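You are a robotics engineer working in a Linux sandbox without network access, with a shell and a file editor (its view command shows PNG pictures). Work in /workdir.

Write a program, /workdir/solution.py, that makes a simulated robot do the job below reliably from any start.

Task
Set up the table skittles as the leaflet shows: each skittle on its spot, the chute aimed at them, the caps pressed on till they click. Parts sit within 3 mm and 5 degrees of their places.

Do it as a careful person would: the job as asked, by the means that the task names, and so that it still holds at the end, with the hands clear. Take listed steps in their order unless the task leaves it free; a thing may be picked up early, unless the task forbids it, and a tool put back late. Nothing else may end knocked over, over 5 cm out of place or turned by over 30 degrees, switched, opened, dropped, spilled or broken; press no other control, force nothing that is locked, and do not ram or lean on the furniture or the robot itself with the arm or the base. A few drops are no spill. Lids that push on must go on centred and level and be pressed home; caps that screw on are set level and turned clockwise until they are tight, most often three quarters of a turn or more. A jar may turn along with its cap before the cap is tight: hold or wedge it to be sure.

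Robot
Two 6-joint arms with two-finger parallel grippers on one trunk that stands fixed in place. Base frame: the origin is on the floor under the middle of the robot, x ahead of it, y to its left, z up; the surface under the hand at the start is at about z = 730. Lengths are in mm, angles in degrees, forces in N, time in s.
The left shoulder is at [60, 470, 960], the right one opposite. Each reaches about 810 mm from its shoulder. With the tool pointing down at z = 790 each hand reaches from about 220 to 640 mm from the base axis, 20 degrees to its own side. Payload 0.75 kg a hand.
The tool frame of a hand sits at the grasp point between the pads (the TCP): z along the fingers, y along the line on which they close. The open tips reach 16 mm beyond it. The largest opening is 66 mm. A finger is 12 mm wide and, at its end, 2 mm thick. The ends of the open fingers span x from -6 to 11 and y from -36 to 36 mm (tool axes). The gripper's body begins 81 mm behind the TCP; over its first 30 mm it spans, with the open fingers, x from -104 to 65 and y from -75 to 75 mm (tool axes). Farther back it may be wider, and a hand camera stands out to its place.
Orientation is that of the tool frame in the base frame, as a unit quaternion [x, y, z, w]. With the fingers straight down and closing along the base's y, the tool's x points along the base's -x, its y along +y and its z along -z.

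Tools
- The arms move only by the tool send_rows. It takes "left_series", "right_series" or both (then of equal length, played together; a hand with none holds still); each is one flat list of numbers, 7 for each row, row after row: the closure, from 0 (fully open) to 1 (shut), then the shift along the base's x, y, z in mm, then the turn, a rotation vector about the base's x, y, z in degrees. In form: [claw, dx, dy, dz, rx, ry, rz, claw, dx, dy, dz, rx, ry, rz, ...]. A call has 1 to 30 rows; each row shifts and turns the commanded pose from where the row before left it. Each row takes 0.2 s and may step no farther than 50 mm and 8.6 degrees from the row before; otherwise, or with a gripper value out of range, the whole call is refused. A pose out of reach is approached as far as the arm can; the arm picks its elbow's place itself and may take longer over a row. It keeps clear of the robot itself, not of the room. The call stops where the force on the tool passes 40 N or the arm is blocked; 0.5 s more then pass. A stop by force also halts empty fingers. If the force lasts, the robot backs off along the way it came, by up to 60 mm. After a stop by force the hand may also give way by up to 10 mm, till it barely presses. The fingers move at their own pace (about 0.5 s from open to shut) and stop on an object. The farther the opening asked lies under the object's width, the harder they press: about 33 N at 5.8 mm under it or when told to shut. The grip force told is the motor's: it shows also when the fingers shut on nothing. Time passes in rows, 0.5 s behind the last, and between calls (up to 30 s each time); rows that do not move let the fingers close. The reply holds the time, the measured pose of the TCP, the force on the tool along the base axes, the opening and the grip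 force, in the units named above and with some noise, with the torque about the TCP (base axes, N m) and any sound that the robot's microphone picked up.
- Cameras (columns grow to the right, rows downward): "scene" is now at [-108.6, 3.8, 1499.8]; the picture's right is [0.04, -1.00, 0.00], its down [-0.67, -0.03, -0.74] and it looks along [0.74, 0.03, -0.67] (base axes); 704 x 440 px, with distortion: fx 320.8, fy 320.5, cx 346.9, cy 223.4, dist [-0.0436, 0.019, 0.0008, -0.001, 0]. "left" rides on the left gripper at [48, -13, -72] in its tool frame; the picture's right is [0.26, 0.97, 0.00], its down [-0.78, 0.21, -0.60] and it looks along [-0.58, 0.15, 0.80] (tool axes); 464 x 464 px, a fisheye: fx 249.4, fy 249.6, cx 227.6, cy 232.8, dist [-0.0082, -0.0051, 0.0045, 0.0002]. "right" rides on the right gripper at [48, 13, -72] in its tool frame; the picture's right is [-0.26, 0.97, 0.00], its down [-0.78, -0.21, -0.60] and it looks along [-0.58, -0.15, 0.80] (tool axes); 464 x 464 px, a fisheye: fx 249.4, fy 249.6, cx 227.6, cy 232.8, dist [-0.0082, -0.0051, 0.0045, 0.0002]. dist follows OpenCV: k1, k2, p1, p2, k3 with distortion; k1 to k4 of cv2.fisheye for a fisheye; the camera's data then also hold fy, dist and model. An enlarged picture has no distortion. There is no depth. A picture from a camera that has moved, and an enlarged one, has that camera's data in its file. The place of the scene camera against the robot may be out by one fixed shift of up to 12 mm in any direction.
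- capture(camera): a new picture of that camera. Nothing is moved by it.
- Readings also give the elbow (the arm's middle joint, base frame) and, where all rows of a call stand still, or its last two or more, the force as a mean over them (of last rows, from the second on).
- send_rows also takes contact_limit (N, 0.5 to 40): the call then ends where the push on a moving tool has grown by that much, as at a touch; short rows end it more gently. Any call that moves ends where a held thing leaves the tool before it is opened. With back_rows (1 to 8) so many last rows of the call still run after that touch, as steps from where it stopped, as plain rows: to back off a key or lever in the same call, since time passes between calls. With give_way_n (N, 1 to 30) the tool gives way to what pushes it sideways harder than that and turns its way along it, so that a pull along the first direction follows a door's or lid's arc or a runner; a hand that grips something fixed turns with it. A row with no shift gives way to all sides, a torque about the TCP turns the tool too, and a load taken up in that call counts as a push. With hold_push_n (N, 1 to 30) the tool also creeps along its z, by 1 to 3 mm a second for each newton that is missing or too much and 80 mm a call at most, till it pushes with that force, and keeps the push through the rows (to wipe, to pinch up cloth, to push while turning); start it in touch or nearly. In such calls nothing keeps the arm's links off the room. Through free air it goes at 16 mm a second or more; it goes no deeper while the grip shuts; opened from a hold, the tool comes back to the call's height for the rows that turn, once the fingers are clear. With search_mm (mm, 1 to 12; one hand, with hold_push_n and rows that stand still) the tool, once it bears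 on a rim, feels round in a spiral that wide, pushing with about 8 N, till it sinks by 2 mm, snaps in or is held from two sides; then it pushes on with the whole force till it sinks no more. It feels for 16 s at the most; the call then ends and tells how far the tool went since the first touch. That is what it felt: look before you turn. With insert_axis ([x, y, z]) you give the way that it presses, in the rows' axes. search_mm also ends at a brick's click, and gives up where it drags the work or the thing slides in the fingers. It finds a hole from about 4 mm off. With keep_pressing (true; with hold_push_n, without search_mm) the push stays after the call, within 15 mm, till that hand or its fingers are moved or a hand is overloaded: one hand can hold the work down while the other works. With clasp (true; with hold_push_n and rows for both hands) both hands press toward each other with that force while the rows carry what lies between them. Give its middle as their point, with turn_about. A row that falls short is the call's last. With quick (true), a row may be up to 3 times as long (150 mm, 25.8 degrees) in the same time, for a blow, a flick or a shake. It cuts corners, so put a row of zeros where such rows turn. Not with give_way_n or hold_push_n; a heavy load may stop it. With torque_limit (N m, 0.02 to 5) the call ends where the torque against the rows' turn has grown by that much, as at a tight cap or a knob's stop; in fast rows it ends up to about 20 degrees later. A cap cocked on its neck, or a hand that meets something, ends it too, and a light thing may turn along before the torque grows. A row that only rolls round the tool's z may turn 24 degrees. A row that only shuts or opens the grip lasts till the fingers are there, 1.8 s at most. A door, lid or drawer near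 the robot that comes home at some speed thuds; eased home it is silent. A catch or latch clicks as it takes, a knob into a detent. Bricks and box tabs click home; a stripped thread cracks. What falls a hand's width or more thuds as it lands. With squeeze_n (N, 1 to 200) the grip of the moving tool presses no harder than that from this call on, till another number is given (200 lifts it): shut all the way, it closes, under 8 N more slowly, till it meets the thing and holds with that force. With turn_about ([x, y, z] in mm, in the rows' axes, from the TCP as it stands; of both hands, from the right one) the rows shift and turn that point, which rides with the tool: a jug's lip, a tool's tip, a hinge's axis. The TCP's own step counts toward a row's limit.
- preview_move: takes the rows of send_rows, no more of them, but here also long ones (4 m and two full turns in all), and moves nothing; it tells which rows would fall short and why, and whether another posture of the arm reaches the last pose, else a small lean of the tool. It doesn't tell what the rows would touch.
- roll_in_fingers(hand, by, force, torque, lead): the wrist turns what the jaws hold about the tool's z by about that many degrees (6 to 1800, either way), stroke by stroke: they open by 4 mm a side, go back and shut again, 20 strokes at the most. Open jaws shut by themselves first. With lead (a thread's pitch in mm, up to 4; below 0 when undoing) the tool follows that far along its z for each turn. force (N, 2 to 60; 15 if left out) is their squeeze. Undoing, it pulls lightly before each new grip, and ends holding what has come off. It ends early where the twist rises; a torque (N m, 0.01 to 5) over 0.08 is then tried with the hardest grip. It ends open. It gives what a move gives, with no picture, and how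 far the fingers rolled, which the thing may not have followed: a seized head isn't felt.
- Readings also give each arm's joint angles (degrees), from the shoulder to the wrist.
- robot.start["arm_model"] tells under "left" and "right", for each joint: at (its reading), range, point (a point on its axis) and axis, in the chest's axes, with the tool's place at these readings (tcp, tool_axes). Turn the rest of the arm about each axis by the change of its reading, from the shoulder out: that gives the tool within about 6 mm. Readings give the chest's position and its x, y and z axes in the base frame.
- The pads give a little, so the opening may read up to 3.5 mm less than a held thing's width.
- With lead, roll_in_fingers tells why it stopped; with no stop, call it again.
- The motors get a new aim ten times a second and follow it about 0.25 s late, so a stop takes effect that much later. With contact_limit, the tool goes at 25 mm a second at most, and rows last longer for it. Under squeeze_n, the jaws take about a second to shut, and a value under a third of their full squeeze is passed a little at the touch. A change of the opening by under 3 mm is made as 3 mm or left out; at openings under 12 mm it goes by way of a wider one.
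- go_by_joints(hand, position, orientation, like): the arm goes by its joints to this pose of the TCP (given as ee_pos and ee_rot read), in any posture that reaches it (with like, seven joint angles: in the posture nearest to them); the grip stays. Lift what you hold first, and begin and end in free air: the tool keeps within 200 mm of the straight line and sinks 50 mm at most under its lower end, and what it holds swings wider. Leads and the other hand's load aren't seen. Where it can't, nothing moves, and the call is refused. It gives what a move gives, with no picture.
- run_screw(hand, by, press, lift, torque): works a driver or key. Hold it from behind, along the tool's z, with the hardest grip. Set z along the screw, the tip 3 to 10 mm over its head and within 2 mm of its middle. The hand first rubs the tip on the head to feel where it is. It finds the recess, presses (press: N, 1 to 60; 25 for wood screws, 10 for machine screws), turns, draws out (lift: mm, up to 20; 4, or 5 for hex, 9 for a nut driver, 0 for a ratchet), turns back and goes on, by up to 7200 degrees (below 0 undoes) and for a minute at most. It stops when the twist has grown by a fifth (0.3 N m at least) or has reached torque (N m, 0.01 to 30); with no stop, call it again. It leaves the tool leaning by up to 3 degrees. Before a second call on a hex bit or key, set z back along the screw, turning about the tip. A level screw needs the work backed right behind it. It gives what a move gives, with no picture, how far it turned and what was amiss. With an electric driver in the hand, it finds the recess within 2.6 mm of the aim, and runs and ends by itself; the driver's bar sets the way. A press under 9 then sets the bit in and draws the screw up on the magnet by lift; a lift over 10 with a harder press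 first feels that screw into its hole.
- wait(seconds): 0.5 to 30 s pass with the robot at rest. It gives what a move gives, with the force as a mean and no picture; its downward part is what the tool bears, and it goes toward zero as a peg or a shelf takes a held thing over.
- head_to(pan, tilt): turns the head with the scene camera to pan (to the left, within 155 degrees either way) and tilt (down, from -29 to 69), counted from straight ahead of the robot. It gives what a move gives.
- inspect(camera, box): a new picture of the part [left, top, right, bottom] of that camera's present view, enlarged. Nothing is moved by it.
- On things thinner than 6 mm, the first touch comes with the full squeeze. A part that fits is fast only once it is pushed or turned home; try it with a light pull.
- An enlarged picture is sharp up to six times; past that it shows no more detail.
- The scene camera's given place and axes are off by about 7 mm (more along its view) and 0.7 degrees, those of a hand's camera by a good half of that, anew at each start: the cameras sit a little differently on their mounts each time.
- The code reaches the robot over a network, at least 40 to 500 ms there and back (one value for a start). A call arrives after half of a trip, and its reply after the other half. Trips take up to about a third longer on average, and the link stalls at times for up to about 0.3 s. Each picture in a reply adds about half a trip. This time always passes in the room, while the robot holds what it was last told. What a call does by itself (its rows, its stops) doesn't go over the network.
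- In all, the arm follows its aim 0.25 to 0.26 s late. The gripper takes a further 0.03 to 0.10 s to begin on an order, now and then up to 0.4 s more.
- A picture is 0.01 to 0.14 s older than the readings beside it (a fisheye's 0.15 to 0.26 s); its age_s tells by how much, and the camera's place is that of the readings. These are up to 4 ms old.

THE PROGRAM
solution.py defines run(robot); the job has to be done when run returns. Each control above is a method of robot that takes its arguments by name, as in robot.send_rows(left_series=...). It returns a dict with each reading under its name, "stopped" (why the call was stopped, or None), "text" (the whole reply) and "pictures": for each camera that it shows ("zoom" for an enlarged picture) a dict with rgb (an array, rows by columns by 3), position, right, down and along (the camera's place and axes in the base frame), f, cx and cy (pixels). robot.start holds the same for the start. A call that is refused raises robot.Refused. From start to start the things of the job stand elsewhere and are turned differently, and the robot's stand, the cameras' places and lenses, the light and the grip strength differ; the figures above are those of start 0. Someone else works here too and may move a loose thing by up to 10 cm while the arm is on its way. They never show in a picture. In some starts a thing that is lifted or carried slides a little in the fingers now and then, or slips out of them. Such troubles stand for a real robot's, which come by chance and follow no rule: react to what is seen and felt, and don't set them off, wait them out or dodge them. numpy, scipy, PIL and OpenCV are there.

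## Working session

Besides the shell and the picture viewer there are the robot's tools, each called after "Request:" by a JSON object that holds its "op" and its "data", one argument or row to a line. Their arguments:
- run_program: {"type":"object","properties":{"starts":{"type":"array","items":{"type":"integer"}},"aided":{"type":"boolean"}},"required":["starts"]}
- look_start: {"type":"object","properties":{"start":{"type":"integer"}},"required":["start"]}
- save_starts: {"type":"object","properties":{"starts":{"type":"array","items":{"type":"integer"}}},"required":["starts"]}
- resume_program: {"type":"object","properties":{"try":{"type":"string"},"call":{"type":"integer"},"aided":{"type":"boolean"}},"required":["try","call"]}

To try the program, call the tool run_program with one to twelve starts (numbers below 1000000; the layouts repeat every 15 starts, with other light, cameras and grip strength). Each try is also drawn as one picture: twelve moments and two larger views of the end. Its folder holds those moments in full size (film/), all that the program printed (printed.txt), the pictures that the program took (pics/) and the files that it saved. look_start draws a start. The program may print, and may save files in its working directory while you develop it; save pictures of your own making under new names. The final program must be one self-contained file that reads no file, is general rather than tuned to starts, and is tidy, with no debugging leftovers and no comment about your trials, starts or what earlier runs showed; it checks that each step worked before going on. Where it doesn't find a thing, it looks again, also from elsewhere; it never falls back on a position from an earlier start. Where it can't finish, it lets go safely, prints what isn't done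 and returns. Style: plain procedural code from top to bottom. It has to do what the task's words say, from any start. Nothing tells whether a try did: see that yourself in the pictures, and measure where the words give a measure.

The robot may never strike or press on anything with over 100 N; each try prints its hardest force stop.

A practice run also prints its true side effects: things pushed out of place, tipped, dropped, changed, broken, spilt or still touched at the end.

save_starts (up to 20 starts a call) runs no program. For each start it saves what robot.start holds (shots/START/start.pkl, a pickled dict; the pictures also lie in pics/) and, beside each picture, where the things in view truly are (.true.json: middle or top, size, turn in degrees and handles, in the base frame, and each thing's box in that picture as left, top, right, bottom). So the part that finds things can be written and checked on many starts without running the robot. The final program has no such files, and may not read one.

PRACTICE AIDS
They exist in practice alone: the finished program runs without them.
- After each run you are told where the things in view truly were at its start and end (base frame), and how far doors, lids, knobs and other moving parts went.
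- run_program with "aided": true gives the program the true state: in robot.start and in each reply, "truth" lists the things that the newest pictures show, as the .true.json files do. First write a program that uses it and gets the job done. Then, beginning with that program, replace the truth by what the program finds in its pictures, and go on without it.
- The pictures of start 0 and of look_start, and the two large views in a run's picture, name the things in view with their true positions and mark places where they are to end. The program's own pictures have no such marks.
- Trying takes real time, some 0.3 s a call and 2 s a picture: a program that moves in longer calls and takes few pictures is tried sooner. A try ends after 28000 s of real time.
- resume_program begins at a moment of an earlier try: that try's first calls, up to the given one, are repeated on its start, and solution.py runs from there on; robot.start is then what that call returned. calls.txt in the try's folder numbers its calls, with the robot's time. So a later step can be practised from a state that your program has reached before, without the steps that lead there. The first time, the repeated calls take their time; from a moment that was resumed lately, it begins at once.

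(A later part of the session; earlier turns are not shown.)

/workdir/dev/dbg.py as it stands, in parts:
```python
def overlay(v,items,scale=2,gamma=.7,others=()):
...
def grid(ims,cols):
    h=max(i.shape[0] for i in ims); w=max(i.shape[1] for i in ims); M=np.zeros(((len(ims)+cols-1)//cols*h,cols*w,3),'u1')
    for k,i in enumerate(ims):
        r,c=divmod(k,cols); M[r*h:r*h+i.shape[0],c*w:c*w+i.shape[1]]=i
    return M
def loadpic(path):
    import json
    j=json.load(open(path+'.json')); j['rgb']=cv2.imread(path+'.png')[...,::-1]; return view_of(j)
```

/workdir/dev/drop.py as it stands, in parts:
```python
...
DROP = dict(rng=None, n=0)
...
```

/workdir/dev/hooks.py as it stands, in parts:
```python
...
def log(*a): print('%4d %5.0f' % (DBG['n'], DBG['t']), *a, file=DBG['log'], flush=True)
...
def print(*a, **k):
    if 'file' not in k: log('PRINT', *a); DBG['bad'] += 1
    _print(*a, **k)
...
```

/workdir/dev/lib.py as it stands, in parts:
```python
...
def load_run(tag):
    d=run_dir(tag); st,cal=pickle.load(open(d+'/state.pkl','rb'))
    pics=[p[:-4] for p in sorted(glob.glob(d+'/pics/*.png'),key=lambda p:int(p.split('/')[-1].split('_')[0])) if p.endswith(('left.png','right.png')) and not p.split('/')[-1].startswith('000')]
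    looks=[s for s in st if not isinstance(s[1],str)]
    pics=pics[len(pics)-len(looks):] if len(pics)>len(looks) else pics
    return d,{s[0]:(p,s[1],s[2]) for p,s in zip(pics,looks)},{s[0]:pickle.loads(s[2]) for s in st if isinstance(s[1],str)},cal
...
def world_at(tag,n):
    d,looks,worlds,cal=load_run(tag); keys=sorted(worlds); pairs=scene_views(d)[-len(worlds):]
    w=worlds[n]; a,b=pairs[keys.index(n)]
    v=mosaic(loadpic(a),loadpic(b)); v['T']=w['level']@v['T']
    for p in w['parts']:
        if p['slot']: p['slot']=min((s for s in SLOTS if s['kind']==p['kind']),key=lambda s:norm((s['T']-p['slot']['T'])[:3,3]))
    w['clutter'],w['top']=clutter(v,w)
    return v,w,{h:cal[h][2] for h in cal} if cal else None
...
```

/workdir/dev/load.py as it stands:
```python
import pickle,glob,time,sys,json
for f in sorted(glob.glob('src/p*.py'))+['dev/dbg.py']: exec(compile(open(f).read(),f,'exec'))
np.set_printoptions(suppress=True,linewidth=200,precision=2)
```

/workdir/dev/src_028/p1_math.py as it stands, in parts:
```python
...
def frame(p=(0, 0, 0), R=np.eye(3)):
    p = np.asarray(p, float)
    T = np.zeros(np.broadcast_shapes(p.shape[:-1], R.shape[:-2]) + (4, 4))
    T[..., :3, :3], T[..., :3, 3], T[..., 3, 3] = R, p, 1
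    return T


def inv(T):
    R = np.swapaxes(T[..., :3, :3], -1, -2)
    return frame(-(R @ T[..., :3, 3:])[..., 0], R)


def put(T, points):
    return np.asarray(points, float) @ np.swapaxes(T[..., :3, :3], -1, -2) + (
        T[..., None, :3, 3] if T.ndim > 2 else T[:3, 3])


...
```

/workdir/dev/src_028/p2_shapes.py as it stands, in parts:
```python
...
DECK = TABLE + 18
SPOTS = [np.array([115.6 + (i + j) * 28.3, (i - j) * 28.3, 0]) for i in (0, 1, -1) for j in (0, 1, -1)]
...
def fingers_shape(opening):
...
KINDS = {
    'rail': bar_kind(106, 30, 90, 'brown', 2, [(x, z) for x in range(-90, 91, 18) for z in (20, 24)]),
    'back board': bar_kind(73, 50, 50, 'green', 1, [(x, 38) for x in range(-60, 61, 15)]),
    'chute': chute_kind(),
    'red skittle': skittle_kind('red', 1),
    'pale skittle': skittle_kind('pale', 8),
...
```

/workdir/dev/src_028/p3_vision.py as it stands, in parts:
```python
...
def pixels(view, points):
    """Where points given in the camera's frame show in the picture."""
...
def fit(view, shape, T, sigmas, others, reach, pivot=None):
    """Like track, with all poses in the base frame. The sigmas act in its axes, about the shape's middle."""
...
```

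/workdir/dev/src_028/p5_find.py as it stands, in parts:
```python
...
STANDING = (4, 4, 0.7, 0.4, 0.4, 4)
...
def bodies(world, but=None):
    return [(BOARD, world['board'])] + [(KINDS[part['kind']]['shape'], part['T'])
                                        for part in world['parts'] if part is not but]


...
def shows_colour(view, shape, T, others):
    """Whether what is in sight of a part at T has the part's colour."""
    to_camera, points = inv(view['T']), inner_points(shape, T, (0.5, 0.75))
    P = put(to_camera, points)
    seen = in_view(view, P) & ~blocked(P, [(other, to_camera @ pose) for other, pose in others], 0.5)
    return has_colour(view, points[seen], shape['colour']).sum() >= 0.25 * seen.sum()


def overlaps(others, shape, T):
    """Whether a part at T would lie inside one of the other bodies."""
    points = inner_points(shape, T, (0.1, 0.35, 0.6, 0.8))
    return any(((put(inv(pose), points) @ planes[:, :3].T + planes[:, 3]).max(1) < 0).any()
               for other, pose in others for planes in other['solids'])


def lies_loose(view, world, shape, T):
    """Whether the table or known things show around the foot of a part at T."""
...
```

View /workdir/v/see.jpg

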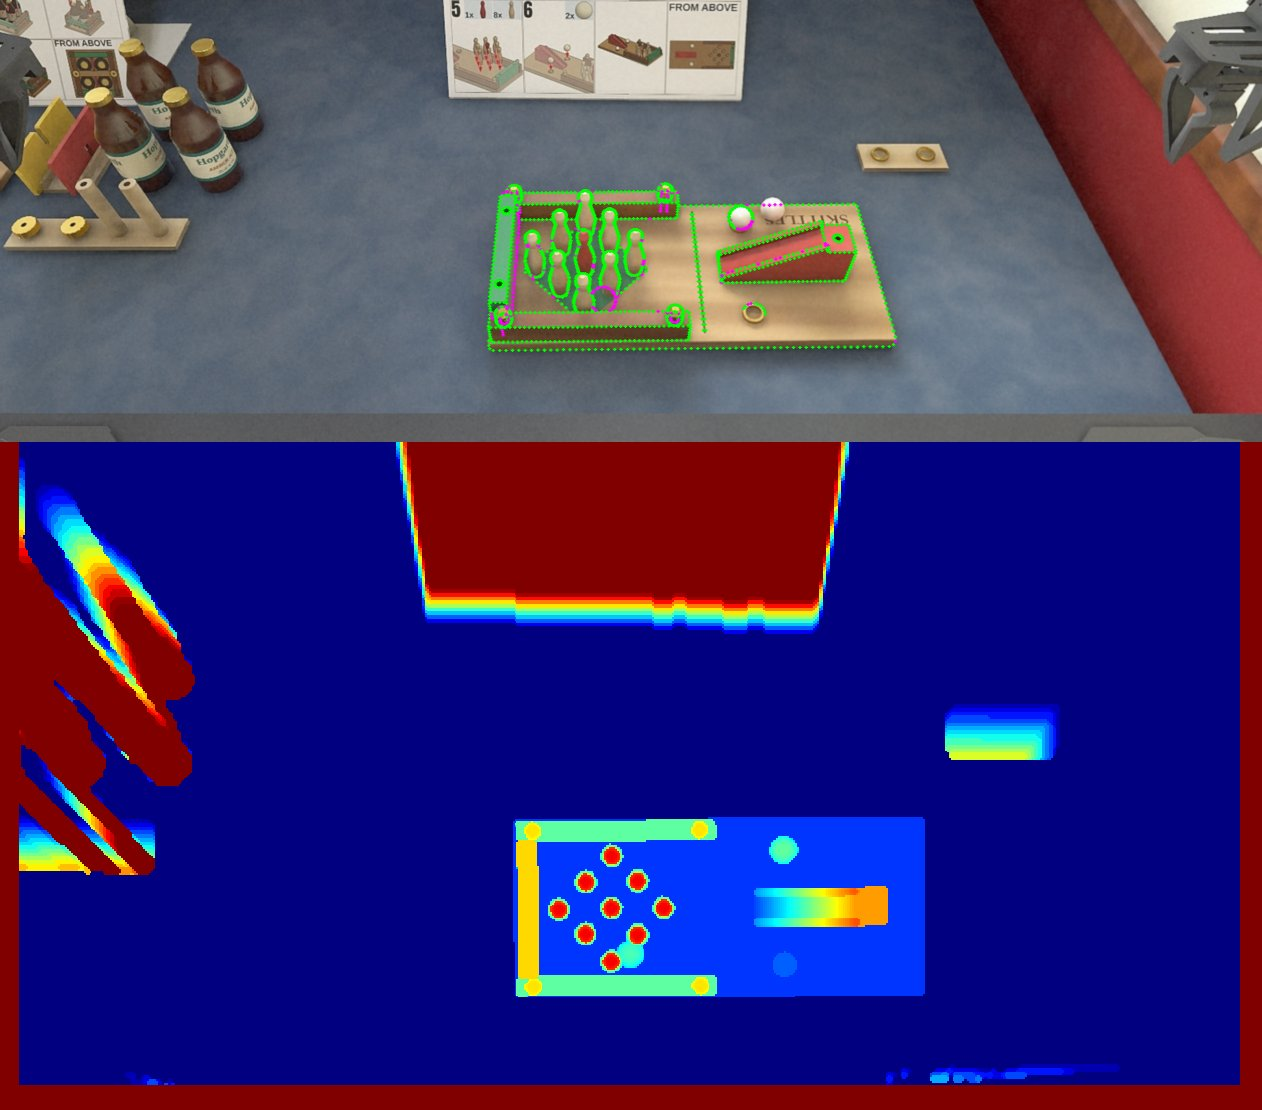

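```bash
cd /workdir && export OMP_NUM_THREADS=1 OPENBLAS_NUM_THREADS=1 && cat src/p3_vision.py
```

```text
# ---------------------------------------------------------------- pictures

GLARE = 238


def view_of(picture, gains=1.0):
    axes = np.array([picture['right'], picture['down'], picture['along']]).T
    view = {key: picture.get(key) for key in ('f', 'cx', 'cy', 'dist', 'model')}
    view['fy'] = picture.get('fy', picture['f'])
    view['T'] = frame(picture['position'], Rotation.from_matrix(axes).as_matrix())
    rgb = cv2.GaussianBlur(picture['rgb'].astype(np.float32), (0, 0), 0.6)
    if view['model'] == 'fisheye':  # sunlit things burn out at a level that changes with the exposure
        rgb *= 255 / max(rgb.max(), 210)
    view['rgb'] = np.where(rgb > GLARE, rgb, np.minimum(rgb * np.float32(gains), GLARE))
    return view


def balance(greys, tint):
    """The gains that undo a camera's colour cast, from samples of the robot's grey and the tint that this should have."""
    logs = np.log(greys + 6)
    return np.exp(np.clip(tint - np.median(logs - logs[:, 1:2], 0), -0.2, 0.2))


def pixels(view, points):
    """Where points given in the camera's frame show in the picture."""
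    x, y, z = points[..., 0], points[..., 1], points[..., 2]
    k = view['dist']
    if view['model'] == 'fisheye':
        r = np.hypot(x, y) + 1e-9
        t = np.arctan2(r, z)
        t2 = t * t
        scale = t * (1 + t2 * (k[0] + t2 * (k[1] + t2 * (k[2] + t2 * k[3])))) / r
    else:
        scale = 1 / np.maximum(z, 1e-3)
        if view['model'] == 'radial':
            r2 = np.minimum((x * x + y * y) * scale ** 2, 4)
            scale = scale * (1 + r2 * (k[0] + r2 * (k[1] + r2 * k[4])))
    return np.stack([x * scale * view['f'] + view['cx'], y * scale * view['fy'] + view['cy']], -1)


def in_view(view, points, margin=5):
    uv = pixels(view, points)
    size = np.array(view['rgb'].shape[1::-1])
    inside = ((uv > margin) & (uv < size - 1 - margin)).all(-1)
    return inside & (norm(uv - size / 2) < 0.56 * size[0]) if view['model'] == 'fisheye' else inside


def sample(image, uv):
    flat = uv.reshape(-1, 2).astype(np.float32)
    grid = np.vstack([flat, np.zeros((1024 - len(flat) % 1024, 2), np.float32)]).reshape(-1, 1024, 2)
    values = cv2.remap(image, grid, None, cv2.INTER_LINEAR)
    return values.reshape((-1,) + image.shape[2:])[:len(flat)].reshape(uv.shape[:-1] + image.shape[2:])


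def likeness(rgb, colour, near=False):
    """From 0 to 1, how well colours fit a class. Where glare cuts off red or green, they may truly be stronger."""
    logs, glare = np.log(rgb + 6), np.float32(0.25) * (rgb > GLARE)
    bounds = BOUNDS[np.asarray(colour, int)]
    red, blue, bright = logs[..., 0] - logs[..., 1], logs[..., 2] - logs[..., 1], rgb.max(-1)
    fit, gloss = 1.0, near * bounds[..., 6]
    for i, (most, least, softness) in enumerate(((red + gloss + glare[..., 0], red - gloss, 0.1),
                                                 (blue + gloss, blue - gloss - glare[..., 1], 0.1), (bright, bright, 16))):
        fit = np.minimum(fit, 0.5 + np.minimum(most - bounds[..., 2 * i], bounds[..., 2 * i + 1] - least) / softness)
    return np.maximum(fit, 0)


def blocked(points, bodies, margin):
    """Which sight lines to points pass through bodies, a list of (shape, pose), all in the camera's frame."""
    hit = np.zeros(len(points), bool)
    rays = unit(points)
    for shape, T in bodies:
        middle = put(T, shape['middle'])
        near = np.flatnonzero(~hit & (norm(np.cross(rays, middle)) < shape['radius'] + margin + 1))
        if len(near):
            eye, way = inv(T)[:3, 3], points[near] @ T[:3, :3]
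            for planes in shape['solids']:
                rate = way @ planes[:, :3].T + 1e-12
                t = (margin - planes[:, 3] - planes[:, :3] @ eye) / rate
                hit[near] |= np.where(rate < 0, t, 0).max(1) < np.minimum(np.where(rate > 0, t, 1).min(1), 1)
    return hit


def outline(shape, T):
    """The edge samples that a camera sees of a shape at T: point, tangent, outward direction and two colours."""
    eye = inv(T)[:3, 3]
    edges, cones = shape['edges'], shape['cones']
    to_eye = unit(eye - edges[:, :3])
    first, second = (edges[:, 9:12] * to_eye).sum(1), (edges[:, 12:15] * to_eye).sum(1)
    shows = (np.maximum(first, second) > 0.03) & ((np.minimum(first, second) < 0.02) | (edges[:, 17] > 0))
    parts = [edges[shows][:, [*range(9), 15, 16]]]
    d = eye - cones[:, :3]
    r, z, outward, upward = cones[:, 3:7].T
    cosine = (r - upward * (d[:, 2] - z) / np.maximum(outward, 1e-6)) / (norm(d[:, :2]) + 1e-9)
    for sign in (-1, 1):
        angle = np.arctan2(d[:, 1], d[:, 0]) + sign * np.arccos(np.clip(cosine, -1, 1))
        radial = np.c_[np.cos(angle), np.sin(angle), 0 * angle]
        P = cones[:, :3] + radial * r[:, None] + UP * z[:, None]
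        tangent = UP * outward[:, None] - radial * upward[:, None]
        normal = radial * outward[:, None] + UP * upward[:, None]
        parts.append(np.c_[P, tangent, normal, cones[:, 7:]][abs(cosine) < 0.98])
    E = np.vstack(parts)
    lifted = put(T, E[:, :3] + 0.2 * E[:, 6:9]) * 0.997
    return E[~blocked(lifted, [(shape, T)], 0)]


def across(E, T):
    """For edge samples, the points in the camera's frame and the outward directions across the sight lines."""
    P = put(T, E[:, :3])
    normal = unit(np.cross(P, E[:, 3:6] @ T[:3, :3].T))
    return P, normal * np.where((normal * (E[:, 6:9] @ T[:3, :3].T)).sum(1) < 0, -1, 1)[:, None]


def contrast(a, b):
    return norm(a - b) / (a.max(-1) + b.max(-1) + 30)


def edge_steps(view, E, P, normal, span):
    """The three likeliest colour steps across each edge sample: offsets (pixels) and weights."""
    ray = unit(P)
    s = np.arange(-span - 4, span + 5)
    sideways = np.cross(normal, ray)[:, None, None] * np.array([-1.2, 0, 1.2])[:, None, None]
    lines = ray[:, None, None] + (normal[:, None, None] * s[:, None] + sideways) / view['f']
    rgb = sample(view['rgb'], pixels(view, lines)).mean(1)
    slope = norm(rgb[:, 2:] - rgb[:, :-2])[:, 2:-2]
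    before, at, after = slope[:, :-2], slope[:, 1:-1], slope[:, 2:]
    inside, outside = rgb[:, 2:-6], rgb[:, 6:-2]
    strength = np.clip(at / (inside.max(-1) + outside.max(-1) + 30) * 12 - 0.25, 0, 1)
    weight = (at >= before) * (at > after) * strength * in_view(view, lines[:, 1, 4:-4], 3)
    near = view['model'] == 'fisheye'
    for colours, wanted in ((rgb[:, 2 - near:-6], E[:, 9:10]), (rgb[:, 6:near - 2], E[:, 10:11])):
        like = likeness(colours, wanted, near)
        weight = weight * np.maximum(like[:, near:], like[:, :weight.shape[1]])
    offset = s[4:-4] + np.clip((after - before) / (2 * (2 * at - before - after) + 1e-6), -0.5, 0.5)
    best = np.argsort(-weight * np.exp(-0.5 * (offset / span) ** 2), 1)[:, :3]
    return np.take_along_axis(offset, best, 1), np.take_along_axis(weight, best, 1)


def track(view, shape, T0, prior, others, reach):
    """Fits a shape to a view, in the camera's frame, from the pose T0 with the covariance `prior`.

    Edges are sought up to `reach` mm away. Gives the pose, the part of the outline that is in sight, the share
    of that which was found, and what the picture tells of the pose as an information matrix.
    """
    T, firmness = T0.copy(), np.linalg.inv(prior)
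    widest = max(reach * view['f'] / norm(put(T, shape['middle'])), 3)
    for span in [*np.geomspace(widest, 3, 2 + int(np.log2(widest / 3))).round(), 3]:
        E = outline(shape, T)
        P, normal = across(E, T)
        seen = in_view(view, P) & ~blocked(P - 2.5 * unit(P), others, 0.7)
        if seen.sum() < 6:
            return {'T': T0, 'sight': 0.0, 'share': 0.0, 'count': 0.0, 'info': np.zeros((6, 6))}
        X, normal = E[seen, :3], normal[seen]
        offset, weight = edge_steps(view, E[seen], P[seen], normal, int(span))
        for sigma in span * np.array([0.6, 0.4, 0.28]):
            P = put(T, X)
            gain = view['f'] / norm(P)
            error = offset - ((normal * P).sum(1) * gain)[:, None]
            belief = weight * np.exp(-0.5 * (error / sigma) ** 2)
            total = belief.sum(1)
            residual, trust = (belief * error).sum(1) / (total + 1e-9), total / (total + 0.15)
            n = normal @ T[:3, :3]
            J = np.c_[n, np.cross(X, n)] * gain[:, None]
            weighted = J.T * (trust / sigma ** 2) * 0.2
            info = weighted @ J
            T = T @ twist(np.linalg.solve(info + firmness, weighted @ residual - firmness @ untwist(inv(T0) @ T)))
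    count = np.minimum(trust / 0.7, 1).sum()
    return {'T': T, 'sight': seen.mean(), 'share': count / len(X), 'count': count, 'info': info}


def fit(view, shape, T, sigmas, others, reach, pivot=None):
    """Like track, with all poses in the base frame. The sigmas act in its axes, about the shape's middle."""
    to_camera = inv(view['T'])
    about = inv(T) @ frame(put(T, shape['middle']) if pivot is None else pivot)
    others = [(other, to_camera @ pose) for other, pose in others]
    found = track(view, shape, to_camera @ T, spread(sigmas, about), others, reach)
    return {**found, 'T': view['T'] @ found['T']}


def sweep(view, shape, poses, width, taken=None):
    """A quick score from 0 to 1 for many like poses: do the colours change across the outline, `width` mm each way?"""
    poses = inv(view['T']) @ poses
    T = poses[len(poses) // 2]
    E = outline(shape, T)
    E = E[::1 + len(E) // 90]
    out = width * across(E, T)[1] @ T[:3, :3]
    inner, outer = (pixels(view, put(poses, E[:, :3] + a * out)) for a in (-1, 1))
    a, b = sample(view['rgb'], inner), sample(view['rgb'], outer)
    near = view['model'] == 'fisheye'
    score = likeness(a, E[:, 9], near) * likeness(b, E[:, 10], near) * np.minimum(6 * contrast(a, b), 1)
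    if taken is not None:
        score = np.where(sample(taken, inner) > 0, 0.25, score)
    return score.mean(1)


def silhouettes(view, bodies):
    mask = np.zeros(view['rgb'].shape[:2], np.uint8)
    for shape, T in bodies:
        for corners in shape['corners']:
            uv = np.clip(pixels(view, put(inv(view['T']) @ T, corners)), -3000, 3000)
            cv2.fillConvexPoly(mask, cv2.convexHull(uv.round().astype(np.int32)), 1)
    return mask
```

```bash
cd /workdir && sed -n 130,300p src/p2_shapes.py; dev/show.sh 028_start155 1003 1036 140; cat dev/see.py
```

```text
def diamond_shape():
    shape = new_shape('red')
    add_diamond(shape, np.zeros(3))
    add_solid(shape, box(-50, 50, -50, 50, -0.1, 0))
    return finish(shape)


def board_shape():
    shape = new_shape('wood')
    add_block(shape, box(-219.6, 219.6, -94.3, 94.3, -15, 0), 'wood', 7, False)
    add_diamond(shape, SPOTS[0])
    for a in (-1, 1):
        add_line(shape, (-14.4 + 1.2 * a, -84, 0), (-14.4 + 1.2 * a, 84, 0), np.array([a, 0, 0]), 'ink', 'wood')
    for middle in RINGS:
        add_turned(shape, middle, [(12, 0), (12, 4.5)], ('brass', 'any'), 9)
    for pins, top in ((RAIL_PINS, 39.8), ([*BACK_PINS, CHUTE_PIN], 29.5)):
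        for pin in pins:
            add_turned(shape, pin, [(3.8, 0), (3.8, top - 1.5), (2.3, top)], ('brass', 'any'), 5, count=10)
    return finish(shape)


def bar_shape(half, height, hole, colour):
    shape = new_shape(colour)
    add_block(shape, box(-half, half, -9, 9, 0, height), colour, 5)
    for x in (-hole, hole):
        add_disc(shape, np.array([x, 0, height]), 4.75, 'any', colour)
    return finish(shape)


def chute_shape():
    shape = new_shape('red')
    side = [(-70.5, 0), (-70.5, 55.8), (-39.2, 55.8), (70.5, 1.3), (70.5, 0)]
    add_block(shape, np.array([(x, y, z) for x, z in side for y in (-19, 19)]), 'red', 5)
    lip = [(-39.2, 55.8), (-38.8, 63.3), (70.5, 9.1), (70.5, 1.3)]
    for a in (-1, 1):
        add_block(shape, np.array([(x, a * y, z) for x, z in lip for y in (13.3, 19)]), 'red', 5)
    add_disc(shape, CHUTE_HOLE + 55.8 * UP, 4.75, 'any', 'red')
    return finish(shape)


def round_shape(profile, colour, step, splits=(), edge=None):
    shape = new_shape(colour)
    add_turned(shape, np.zeros(3), profile, edge or (colour, 'any'), step, splits, 24)
    return finish(shape)


def fingers_shape(opening):
    shape = new_shape('finger')
    end = np.vstack([box(-1.2, 8.7, -0.1, 1.6, 16, 16)[::2], box(-21.3, 19.8, 5.5, 25.2, -39, -39)[::2]])
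    for a in (-1, 1):
        add_block(shape, (end + [0, opening / 2, 0]) * [1, a, 1], 'finger', 1.5, False)
        add_solid(shape, (box(-27, 27, 5, 27, -81, -39) + [0, opening / 2, 0]) * [1, a, 1])
    shape['edges'] = shape['edges'][shape['edges'][:, 2] > -25]
    return finish(shape)


def hand_points(opening):
    """Points on the gripper's skin, in the tool frame."""
    points = []
    for s in np.r_[0:0.5:0.06, 0.5:1.01:0.125]:
        xs = np.linspace(-1.2 - 20 * s, 8.7 + 11 * s, 3 + int(4 * s))
        ys = opening / 2 + np.array([5.5 * s, 1.6 + 23.6 * s])
        points.append(lattice(xs, np.r_[ys, -ys], [16 - 55 * s]))
    for *ends, step in ((-27, 27, opening / 2 + 5, opening / 2 + 27, -81, -45, 10), (-32, 26, 0, 75, -100, -81, 9.5),
                        (-104, -60, 0, 23, -128, -86, 9), (-60, -32, 0, 14, -130, -100, 14), (38, 66, 0, 27, -88, -62, 9),
                        (-38, 45, 0, 32, -160, -100, 16), (-45, 45, 0, 45, -245, -160, 23)):
        low, high = np.array(ends[::2]), np.array(ends[1::2])
        block = lattice(*[np.linspace(a, b, 2 + int((b - a) / step)) for a, b in zip(low, high)])
        block = block[(block[:, 0] == low[0]) | (block[:, 0] == high[0]) | (block[:, 1] == high[1]) | (block[:, 2] == high[2])]
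        points += [block, block[block[:, 1] > 0] * [1, -1, 1]]
    return np.vstack(points)


STEEP = np.array([-50, -45, -41, -37, -32, -25, -17, -8, 0, 8, 17, 25, 32, 37, 41, 45, 50]) * DEG
BOTH = (0, np.pi)
FLAT = np.outer([-1, 1], [37, 41, 45, 50, 55, 65, 78, 90, 102, 114, 125, 135, 143]).ravel() * DEG


def grips(points, depth, pitches=STEEP, flips=(0,), rolls=(0,)):
    """Tool poses in a part's frame that close along its y on points (x, z), `depth` mm behind the finger tips."""
    return np.array([frame((x, 0, z), rot(2, flip) @ rot(1, pitch) @ DOWN @ rot(2, roll)) @ frame((-PAD, 0, depth - 16))
                     for x, z in points for flip in flips for pitch in pitches for roll in rolls])


def new_jaws(width, play, holds):
    opening = min(width + play, 66)
    return {'width': width, 'opening': opening, 'hand': hand_points(opening), 'grips': holds}


def jaws_for(kind, hold):
    """The fingers close either along a part's y or, if it lies on its side, along its z."""
    return KINDS[kind]['jaws'][int(abs(hold[2, 1]) > 0.9)]


def new_kind(shape, count, turns, jaws, rests, marks, handle=(0, 75)):
    """A kind of part: its symmetries about z, the grips on it, how it can rest, and the points that must meet.

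    The handle is the best x for a grip, and how far from there a grip is still fair.
    """
    poses = []
    for R in [np.eye(3), *rests]:
        middle = R @ shape['middle']
        poses.append(frame((-middle[0], -middle[1], -(np.vstack(shape['corners']) @ R[2]).min()), R))
    return {'shape': shape, 'count': count, 'jaws': jaws, 'grips': np.vstack([pair['grips'] for pair in jaws]),
            'round': turns > 2, 'turns': frame(R=rot(2, np.arange(turns) * 2 * np.pi / turns)),
            'rests': poses, 'marks': np.array(marks, float), 'handle': handle}


def bar_kind(half, height, hole, colour, count, points):
    """A bar that has fallen on its side is righted by way of standing on its end."""
    sideways = frame(height / 2 * UP, ON_SIDE.T) @ grips([(x * hole, 2) for x in (-1, -0.6, 0, 0.6, 1)], 5, flips=BOTH)
    return new_kind(bar_shape(half, height, hole, colour), count, 2,
                    [new_jaws(18, 20, grips(points, 8)), new_jaws(height, 18, sideways)],
                    [ON_SIDE, ON_END], [(-hole, 0, 0), (hole, 0, 0)])


def chute_kind():
    holds = grips([(-56, 42), (-44, 42), (-27, 40), (-8, 33), (10, 25), (28, 17), (0, 14)], 8, flips=BOTH)
    sideways = np.vstack([frame(27.9 * UP, R) @ grips([(-54, 13), (-59, 13)], 4, flips=BOTH) for R in (ON_SIDE, ON_SIDE.T)])
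    return new_kind(chute_shape(), 1, 1, [new_jaws(38, 20, holds), new_jaws(56, 10, sideways)],
                    [ON_SIDE, ON_SIDE.T, ON_END], [CHUTE_HOLE, (0, 0, 0)], (-43, 30))


def skittle_kind(colour, count):
    profile = [(8.35, 0), (11, 21), (10.75, 24.5), (5.3, 50.3), (7.55, 61), (7.4, 66.2), (3.1, 72)]
    holds = np.vstack([grips([(0, 63)], 8), grips([(0, 23)], 5, STEEP[4:-4]), grips([(0, 23)], 4, FLAT)])
    return new_kind(round_shape(profile, colour, 2.5, (3,)), count, 24, [new_jaws(18, 16, holds)],
                    [rot(1, 94.7 * DEG)], [(0, 0, 0)])


def cap_kind():
    shape = round_shape([(8, 0), (7.9, 14.9), (4.5, 18.5)], 'gold', 1.5, edge=('sheen', 'dull'))
    holds = np.vstack([grips([(0, 9.5)], 5), grips([(0, 9)], 3, FLAT)])
    endways = frame(9.25 * UP, ON_SIDE.T) @ grips([(0, 0)], 3, [0], BOTH)
    return new_kind(shape, 4, 24, [new_jaws(16, 16, holds), new_jaws(18.5, 12, endways)], [rot(1, np.pi / 2)], [(0, 0, 0)])


def ball_kind():
    profile = [(14 * np.sin(a), 14 - 14 * np.cos(a)) for a in np.linspace(0.15, np.pi - 0.15, 15)]
    holds = grips([(0, 14)], 5, rolls=np.arange(-36, 37, 12) * DEG)
    return new_kind(round_shape(profile, 'white', 2.5, edge=('cream', 'any')), 2, 24, [new_jaws(28, 16, holds)], [], [(0, 0, 14)])


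def new_slot(step, kind, place, entry=0.0, yaw=0.0):
    """Where a part belongs on the board. It meets its pins `entry` mm above there."""
    return {'step': step, 'kind': kind, 'T': frame(place, rot(2, yaw)), 'entry': entry}


PAD = 3.7
PINCH = frame((PAD, 0, 8))
BOARD, DIAMOND = board_shape(), diamond_shape()
ON_SIDE, ON_END = rot(0, np.pi / 2), rot(1, -np.pi / 2)
KINDS = {
    'rail': bar_kind(106, 30, 90, 'brown', 2, [(x, z) for x in range(-90, 91, 18) for z in (20, 24)]),
    'back board': bar_kind(73, 50, 50, 'green', 1, [(x, 38) for x in range(-60, 61, 15)]),
    'chute': chute_kind(),
    'red skittle': skittle_kind('red', 1),
    'pale skittle': skittle_kind('pale', 8),
    'ball': ball_kind(),
    'cap': cap_kind(),
}
SLOTS = [
    *[new_slot(2, 'rail', (a + b) / 2, 40) for a, b in (RAIL_PINS[:2], RAIL_PINS[2:])],
    *[new_slot(3, 'cap', pin + 30 * UP, 10) for pin in RAIL_PINS],
    new_slot(4, 'chute', CHUTE_PIN - CHUTE_HOLE, 30),
    new_slot(4, 'back board', np.mean(BACK_PINS, 0), 30, np.pi / 2),
    *[new_slot(5, 'red skittle' if spot is SPOTS[0] else 'pale skittle', spot) for spot in SPOTS],
    *[new_slot(6, 'ball', middle + 2.4 * UP) for middle in RINGS],
]
1003 2148 SURVEY [396.8 -96.3] 90.4 missing [] fallen [] filled 17
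1003 2148 PICK ball right [487.2 -399.5 743.8] hold [5.1 0.8 24.4] tilt 8 tip 2 q [10. 40. 92. -2. 56. 2.] -> [459.2 -166.2 750.4] True
1004 2155 lower 64 miss [-1.1 -0.3 -2.] rot 0.3 F [0.4 -0.7 0.1]
1005 2155 fit ball share 1.00 sight 1.00 n 35 [-1. 1. 0.2] [0. 0. -0.]
1005 2155 fit ball share 1.00 sight 1.00 n 35 [-4.4 -1. 0.2] [0. 0. -0.]
1005 2155 fit ball share 1.00 sight 1.00 n 35 [-1. -3. 0.2] [0. 0. -0.]
1005 2155 fit ball share 1.00 sight 1.00 n 35 [2.5 -1. 0.2] [0. 0. -0.]
1005 2155 fit ball share 1.00 sight 1.00 n 35 [2.5 3. 0.2] [0. 0. -0.]
1005 2155 fit ball share 1.00 sight 1.00 n 35 [-1. 5. 0.2] [0. 0. -0.]
1005 2155 fit ball share 1.00 sight 1.00 n 35 [-4.4 3. 0.1] [0. 0. -0.]
1006 2157 lower 20 miss [0.3 0.2 0.6] rot 0.3 F [1.1 0.5 1.1]
1007 2157 fit ball share 1.00 sight 1.00 n 35 [0.2 -0. 0.3] [0. 0. -0.]
1007 2157 fit ball share 1.00 sight 1.00 n 35 [-3.3 -2. 0.2] [0. 0. -0.]
1007 2157 fit ball share 1.00 sight 1.00 n 35 [0.2 -4. 0.3] [0. 0. -0.]
1007 2157 fit ball share 1.00 sight 1.00 n 35 [3.6 -2. 0.3] [0. 0. -0.]
1007 2157 fit ball share 1.00 sight 1.00 n 35 [3.6 2. 0.3] [0. 0. -0.]
1007 2157 fit ball share 1.00 sight 1.00 n 35 [0.2 4. 0.3] [0. 0. -0.]
1007 2157 fit ball share 1.00 sight 1.00 n 35 [-3.3 2. 0.2] [0. 0. -0.]
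1008 2160 lower 26 miss [-0.1 0.8 -0.1] rot 0.4 F [0.2 -0.2 1.2]
1009 2161 fingers 0 26.2 F [-0.6 -0.3 5.2]
1011 2163 fit ball share 1.00 sight 0.91 n 31 [-0.1 -0.1 0.4] [-0. 0. 0.]
1011 2163 in hand [0.2 -0.1 -0.8] [0. -0. -0.] open 26.2
1011 2163 PUT q [40. 38. 91. -8. 44. -160.]
1011 2163 route (46, 15, array([22. , 39.1, 40.1, 40.1, 65.4]))
1013 2172 DROP ball [474.1 -203.9 43.]
1015 2174 fingers 0 0.0 F [1. 0.7 -1.6]
1015 2174 PRINT (practice drop of the ball)
1020 2186 SURVEY [396.8 -96.3] 90.4 missing ['ball'] fallen [] filled 17
1020 2186 LOOKAROUND
1022 2197 lower 15 miss [-0.4 1. -1.2] rot 0.5 F [0.7 0. 1.8]
1024 2203 lower 15 miss [1. -0. 1.5] rot 0.4 F [0.4 -0.2 2.]
1026 2208 lower 15 miss [-0.3 0.3 0.9] rot 0.4 F [0.7 -0.2 1.6]
1029 2216 lower 15 miss [-0.1 -0.6 -4.8] rot 0.6 F [2.1 -0.5 2.5]
1033 2227 PICK ball right [695.5 -339.5 743.8] hold [6.7 0.8 23.5] tilt 17 tip 10 q [12. 64. 44. -2. 55. 145.] -> [459.2 -166.2 750.4] True
1035 2240 lower 64 miss [-1.4 0.5 -4.3] rot 0.5 F [1.9 1.5 0.5]
1036 2240 fit ball share 1.00 sight 1.00 n 27 [-1.1 0.7 0.1] [-0. 0. -0.]
1036 2240 fit ball share 1.00 sight 1.00 n 27 [-4.5 -1.3 0.1] [-0. 0. -0.]
1036 2240 fit ball share 1.00 sight 1.00 n 27 [-1.1 -3.3 0.1] [-0. 0. -0.]
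1036 2240 fit ball share 1.00 sight 1.00 n 27 [2.4 -1.3 0.1] [-0. 0. -0.]
1036 2240 fit ball share 1.00 sight 1.00 n 27 [2.4 2.7 0.1] [-0. 0. -0.]
1036 2240 fit ball share 1.00 sight 1.00 n 27 [-1.1 4.7 0.1] [-0. 0. -0.]
1036 2240 fit ball share 1.00 sight 1.00 n 27 [-4.5 2.7 0.1] [-0. 0. -0.]
exec(open('dev/load.py').read())
def run_dir(tag): return sorted(glob.glob('runs/'+tag+'*'))[0] if not tag.startswith('runs') else tag
def load_run(tag):
    d=run_dir(tag); st,cal=pickle.load(open(d+'/state.pkl','rb'))
    pics=[p[:-4] for p in sorted(glob.glob(d+'/pics/*.png'),key=lambda p:int(p.split('/')[-1].split('_')[0])) if p.endswith(('left.png','right.png')) and not p.split('/')[-1].startswith('000')]
    looks=[s for s in st if not isinstance(s[1],str)]
    pics=pics[len(pics)-len(looks):] if len(pics)>len(looks) else pics
    return d,{s[0]:(p,s[1],s[2]) for p,s in zip(pics,looks)},{s[0]:pickle.loads(s[2]) for s in st if isinstance(s[1],str)},cal
def shape_of(n): return BOARD if n=='board' else KINDS[n]['shape']
if __name__=='__main__':
    d,looks,worlds,cal=load_run(sys.argv[1]); scale=float(sys.argv[2]); ims=[]; crop=None
    for a in sys.argv[3:]:
        if ',' in a: crop=[int(int(x)*scale) for x in a.split(',')]; continue
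        p,T,items=looks[int(a)]; v=loadpic(p); last={}
        for it in items[1:]:
            if it[0]!='other': last[it[0]]=(shape_of(it[0]),it[2])
        im=overlay(v,[(fingers_shape(items[0][1]),items[0][2]),*last.values()],scale)
        if crop: im=im[crop[1]:crop[3],crop[0]:crop[2]].copy()
        cv2.putText(im,a,(5,20),0,.7,(0,255,255),2); ims.append(im)
    cv2.imwrite('v/see.jpg',grid(ims,min(len(ims),max(1,int(1900//ims[0].shape[1])))),[1,88])
```

```bash
cd /workdir && export OMP_NUM_THREADS=1 OPENBLAS_NUM_THREADS=1 && cat > dev/t80.py <<'EOF'
exec(open('dev/lib.py').read())
d,looks,worlds,cal=load_run('028_start155')
v,w,arms=world_at('028_start155',1020)
sh=KINDS['ball']['shape']
f=fit(v,sh,frame((469,-209,DECK)),STANDING,bodies(w),6); print('real in scene',f['share'],f['sight'],f['T'][:3,3])
print('overlaps',overlaps(bodies(w),sh,f['T']),'colour',shows_colour(v,sh,f['T'],bodies(w)),'loose',lies_loose(v,w,sh,f['T']))
f=fit(v,sh,frame((347,-1,DECK)),STANDING,bodies(w),6); print('ghost in scene',f['share'],f['sight'],f['T'][:3,3])
ims=[]
for n in sorted(looks):
    if 1020<n<1033:
        p,T,items=looks[n]; vv=loadpic(p); vv['T']=T
        fing=(fingers_shape(items[0][1]),T@items[0][2])
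        out=[]
        for name,P in (('real',(469,-209)),('ghost',(347,-1))):
            f=fit(vv,sh,frame((*P,DECK)),STANDING,[*bodies(w),fing],6); print(n,name,'%.2f %.2f'%(f['share'],f['sight']),f['T'][:3,3].round(), lies_loose(vv,w,sh,f['T']) if f['sight'] else None)
            out.append((sh,inv(T)@f['T']))
        ims.append(overlay(vv,out,1.3))
cv2.imwrite('v/see.jpg',grid(ims,2),[1,88])
EOF
python dev/t80.py
```

```text
real in scene 0.7333915051985815 1.0 [ 474.73 -204.29  748.1 ]
overlaps False colour True loose True
ghost in scene 0.0 0.6086956521739131 [347.  -1. 748.]
1023 real 0.96 1.00 [ 475. -205.  748.] False
1023 ghost 0.45 0.48 [344.  -2. 748.] True
1025 real 0.80 1.00 [ 474. -204.  748.] True
1025 ghost 0.56 0.40 [345.  -1. 748.] True
1027 real 0.00 0.00 [ 469. -209.  748.] None
1027 ghost 0.00 0.00 [347.  -1. 748.] None
1030 real 1.00 1.00 [ 474. -205.  748.] True
1030 ghost 0.79 0.48 [347.  -1. 748.] True
```

View /workdir/v/see.jpg

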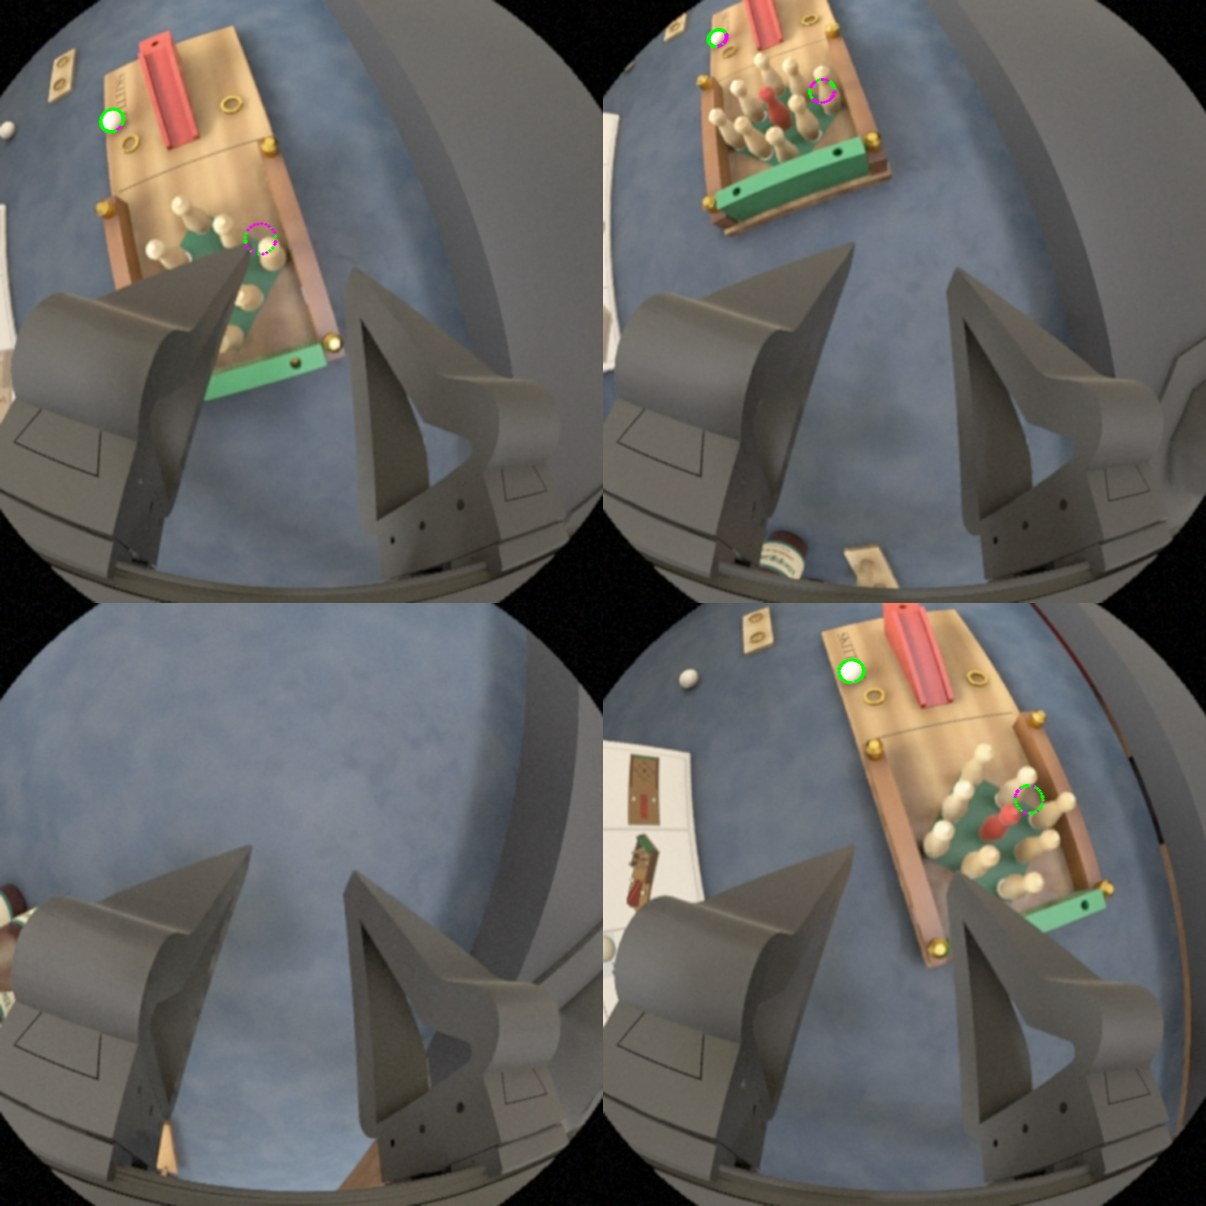

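```bash
cd /workdir && cat > dev/ev.sh <<'EOF'
#!/bin/sh
grep -E "PICK|PLACED|PRINT|SURVEY|DROP|SET|LOOKAROUND" runs/$1/log.txt | sed -E 's/ +/ /g; s/^ //; s/pale skittle/ps/g; s/\[ /[/g; s/ \]/]/g; s/hold \[[^]]*\]//; s/q \[[^]]*\]//; s/SURVEY \[[^]]*\] [-0-9.]*/SURVEY/' | awk -v a=$2 -v b=$3 '$1>=a && $1<=b' | cut -c1-${4:-120}
EOF
chmod +x dev/ev.sh; grep -n DROP runs/028_start149/log.txt runs/028_start153/log.txt; dev/ev.sh 028_start149 800 2000 | tail -60
```

```text
runs/028_start149/log.txt:103:  86   315 DROP rail [ 547.2 -183.7   69.7]
runs/028_start149/log.txt:151: 104   389 DROP rail [ 486.  -121.9   75.8]
runs/028_start149/log.txt:1171: 519  1329 DROP pale skittle [478.  -42.1  49.8]
runs/028_start149/log.txt:1655: 793  2018 DROP red skittle [ 524.6 -177.    50. ]
runs/028_start153/log.txt:181: 114   342 DROP rail [387.3  11.8  66.2]
runs/028_start153/log.txt:814: 369   880 DROP back board [ 590.6 -314.2   86.5]
runs/028_start153/log.txt:1652: 855  1927 DROP ball [ 784.6 -397.4   15.9]
runs/028_start153/log.txt:1679: 873  1976 DROP ball [ 563.1 -176.8  114.8]
runs/028_start153/log.txt:1815: 960  2224 DROP red skittle [ 437.8 -293.6   99.3]
runs/028_start153/log.txt:2012:1076  2483 DROP pale skittle [ 384.4 -171.2   25.3]
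930 2365 PICK red skittle right [370.6 -299.5 739.5]  tilt 5 tip 0  -> [405.9 -0. 742.4] False
938 2387 SET
946 2410 PICK red skittle right [368.4 -0.9 739.5]  tilt 45 tip 0  -> [528.8 -175.7 748.] True
975 2477 PLACED red skittle [-0.8 1. 0.] yaw -0.0
980 2490 SURVEY missing [] fallen ['ps'] filled 13
980 2490 PICK ps left [490.8 295.3 766.]  tilt 8 tip 0  -> [265. 0. 730.] False
988 2509 SET
998 2539 PICK ps right [264.9 0.3 766.]  tilt 8 tip 0  -> [500.3 -147.6 748.] True
1035 2617 PRINT the ps does not sit in its place
1040 2630 SURVEY missing [] fallen ['ps'] filled 13
1040 2630 PICK ps right [498.8 -149.1 784.]  tilt 25 tip 0  -> [500.3 -147.6 748.] True
1058 2667 PLACED ps [0.1 -0.2 0.] yaw 0.0
1063 2679 SURVEY missing [] fallen ['ps'] filled 14
1063 2679 PICK ps left [537. 305.3 766.]  tilt 8 tip 0  -> [265. 0. 730.] False
1071 2698 SET
1081 2729 PICK ps right [263.4 3.6 766.]  tilt 8 tip 0  -> [529.1 -232.3 748.] True
1118 2810 PLACED ps [0.9 0.3 0.] yaw 0.0
1122 2818 SURVEY missing [] fallen ['ps'] filled 15
1122 2818 PICK ps left [443.8 351.7 766.]  tilt 8 tip 0  -> [265. 0. 730.] False
1130 2836 SET
1140 2867 PICK ps right [264.7 0.5 766.]  tilt 8 tip 0  -> [500.6 -204.2 748.] True
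1187 2967 PLACED ps [-0.1 0.5 0.] yaw 0.0
1192 2979 SURVEY missing [] fallen ['ps'] filled 16
1192 2979 PICK ps right [567.1 -372.6 739.5]  tilt 7 tip 0  -> [401.1 -17.9 742.4] False
1195 2992 PRINT the ps is not where it was seen
1200 3005 SURVEY missing ['ps'] fallen [] filled 16
1200 3005 LOOKAROUND
1239 3195 PRINT no ps is within reach
1241 3195 SURVEY missing ['ps'] fallen [] filled 16
1241 3195 LOOKAROUND
1280 3387 PRINT no ps is within reach
1282 3387 SURVEY missing ['ps'] fallen [] filled 16
1282 3387 LOOKAROUND
1321 3578 PRINT no ps is within reach
1323 3578 SURVEY missing ['ps'] fallen [] filled 16
1323 3578 LOOKAROUND
1362 3767 PRINT no ps is within reach
1364 3767 SURVEY missing ['ps'] fallen [] filled 16
1364 3767 LOOKAROUND
1403 3957 PRINT no ps is within reach
1405 3957 SURVEY missing ['ps'] fallen [] filled 16
1405 3957 LOOKAROUND
1444 4144 PRINT no ps is within reach
1446 4144 SURVEY missing ['ps'] fallen [] filled 16
1446 4144 LOOKAROUND
1485 4330 PRINT no ps is within reach
1487 4330 SURVEY missing ['ps'] fallen [] filled 16
1487 4330 LOOKAROUND
1526 4514 PRINT no ps is within reach
1528 4514 SURVEY missing ['ps'] fallen [] filled 16
1528 4514 LOOKAROUND
1567 4700 PRINT no ps is within reach
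1569 4700 SURVEY missing ['ps'] fallen [] filled 16
1569 4700 PICK ball right [360.9 -217.4 743.8]  tilt 8 tip 2  -> [589.8 10.5 750.4] True
1622 4822 PLACED ball [0.2 -0.4 0.] yaw -0.0
1627 4837 SURVEY missing ['ps'] fallen [] filled 17
1627 4837 PICK ball right [491. -353. 743.8]  tilt 8 tip 2  -> [465.9 9.8 750.4] True
1656 4916 PLACED ball [0.5 0.3 -0.] yaw 0.0
1661 4930 SURVEY missing ['ps'] fallen [] filled 18
1661 4930 PRINT not done: ps
```

```bash
cd /workdir && export OMP_NUM_THREADS=1 OPENBLAS_NUM_THREADS=1 && dev/ev.sh 028_start149 740 935; cat > dev/t80.py <<'EOF'
exec(open('dev/lib.py').read())
d,looks,worlds,cal=load_run('028_start149')
ks=sorted(worlds); ims=[]
for n in [k for k in ks if 780<k<1000][:3]+[1200]:
    v,w,arms=world_at('028_start149',n)
    im=overlay(v,[(s,inv(v['T'])@T) for s,T in bodies(w)[1:]],2)
    c=pixels(v,put(inv(v['T']),put(w['board'],SPOTS[0])))*2
    x,y=c.astype(int); im=im[max(y-260,0):y+160,x-330:x+470].copy(); cv2.putText(im,str(n),(5,20),0,.7,(0,255,255),2); ims.append(im)
cv2.imwrite('v/see.jpg',grid(ims,2),[1,88])
EOF
python dev/t80.py
```

```text
777 1979 PRINT the red skittle does not sit in its place
782 1991 SURVEY missing [] fallen ['ps'] filled 12
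782 1991 PICK red skittle right [525.8 -176.7 784.]  tilt 8 tip 0  -> [528.7 -175.7 748.] True
793 2018 DROP red skittle [524.6 -177. 50.]
795 2021 PRINT (practice drop of the red skittle)
800 2031 SURVEY missing [] fallen ['ps', 'red skittle'] filled 12
800 2031 PICK ps right [556.8 -147.5 784.]  tilt 0 tip 0  -> [265. 0. 730.] False
809 2061 SET
822 2096 SURVEY missing [] fallen ['ps', 'red skittle'] filled 11
822 2096 PICK ps right [528. -118.6 784.]  tilt 17 tip -0  -> [310. 0. 730.] False
831 2119 SET
843 2151 SURVEY missing [] fallen ['ps', 'red skittle'] filled 10
843 2151 PICK red skittle right [533.3 -150.5 757.5]  tilt 5 tip 0  -> [334.1 -300. 742.4] False
846 2165 PRINT the red skittle is not where it was seen
851 2179 SURVEY missing [] fallen ['ps', 'red skittle'] filled 10
851 2179 PICK red skittle right [546. -123.5 758.]  tilt 16 tip -15  -> [334.1 -300. 742.4] False
861 2203 SET
872 2229 SURVEY missing [] fallen ['ps', 'red skittle'] filled 10
872 2229 PICK ps right [310.9 0.2 766.]  tilt 25 tip 0  -> [557. -147.2 748.] True
901 2297 PLACED ps [-0.9 -1.1 0.] yaw -0.0
906 2309 SURVEY missing [] fallen ['ps', 'red skittle'] filled 11
906 2309 PICK ps right [265.1 0.4 766.]  tilt 0 tip 0  -> [528.5 -119.1 748.] True
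925 2353 PLACED ps [0.4 0. 0.1] yaw 0.0
930 2365 SURVEY missing [] fallen ['ps', 'red skittle'] filled 12
930 2365 PICK red skittle right [370.6 -299.5 739.5]  tilt 5 tip 0  -> [405.9 -0. 742.4] False
```

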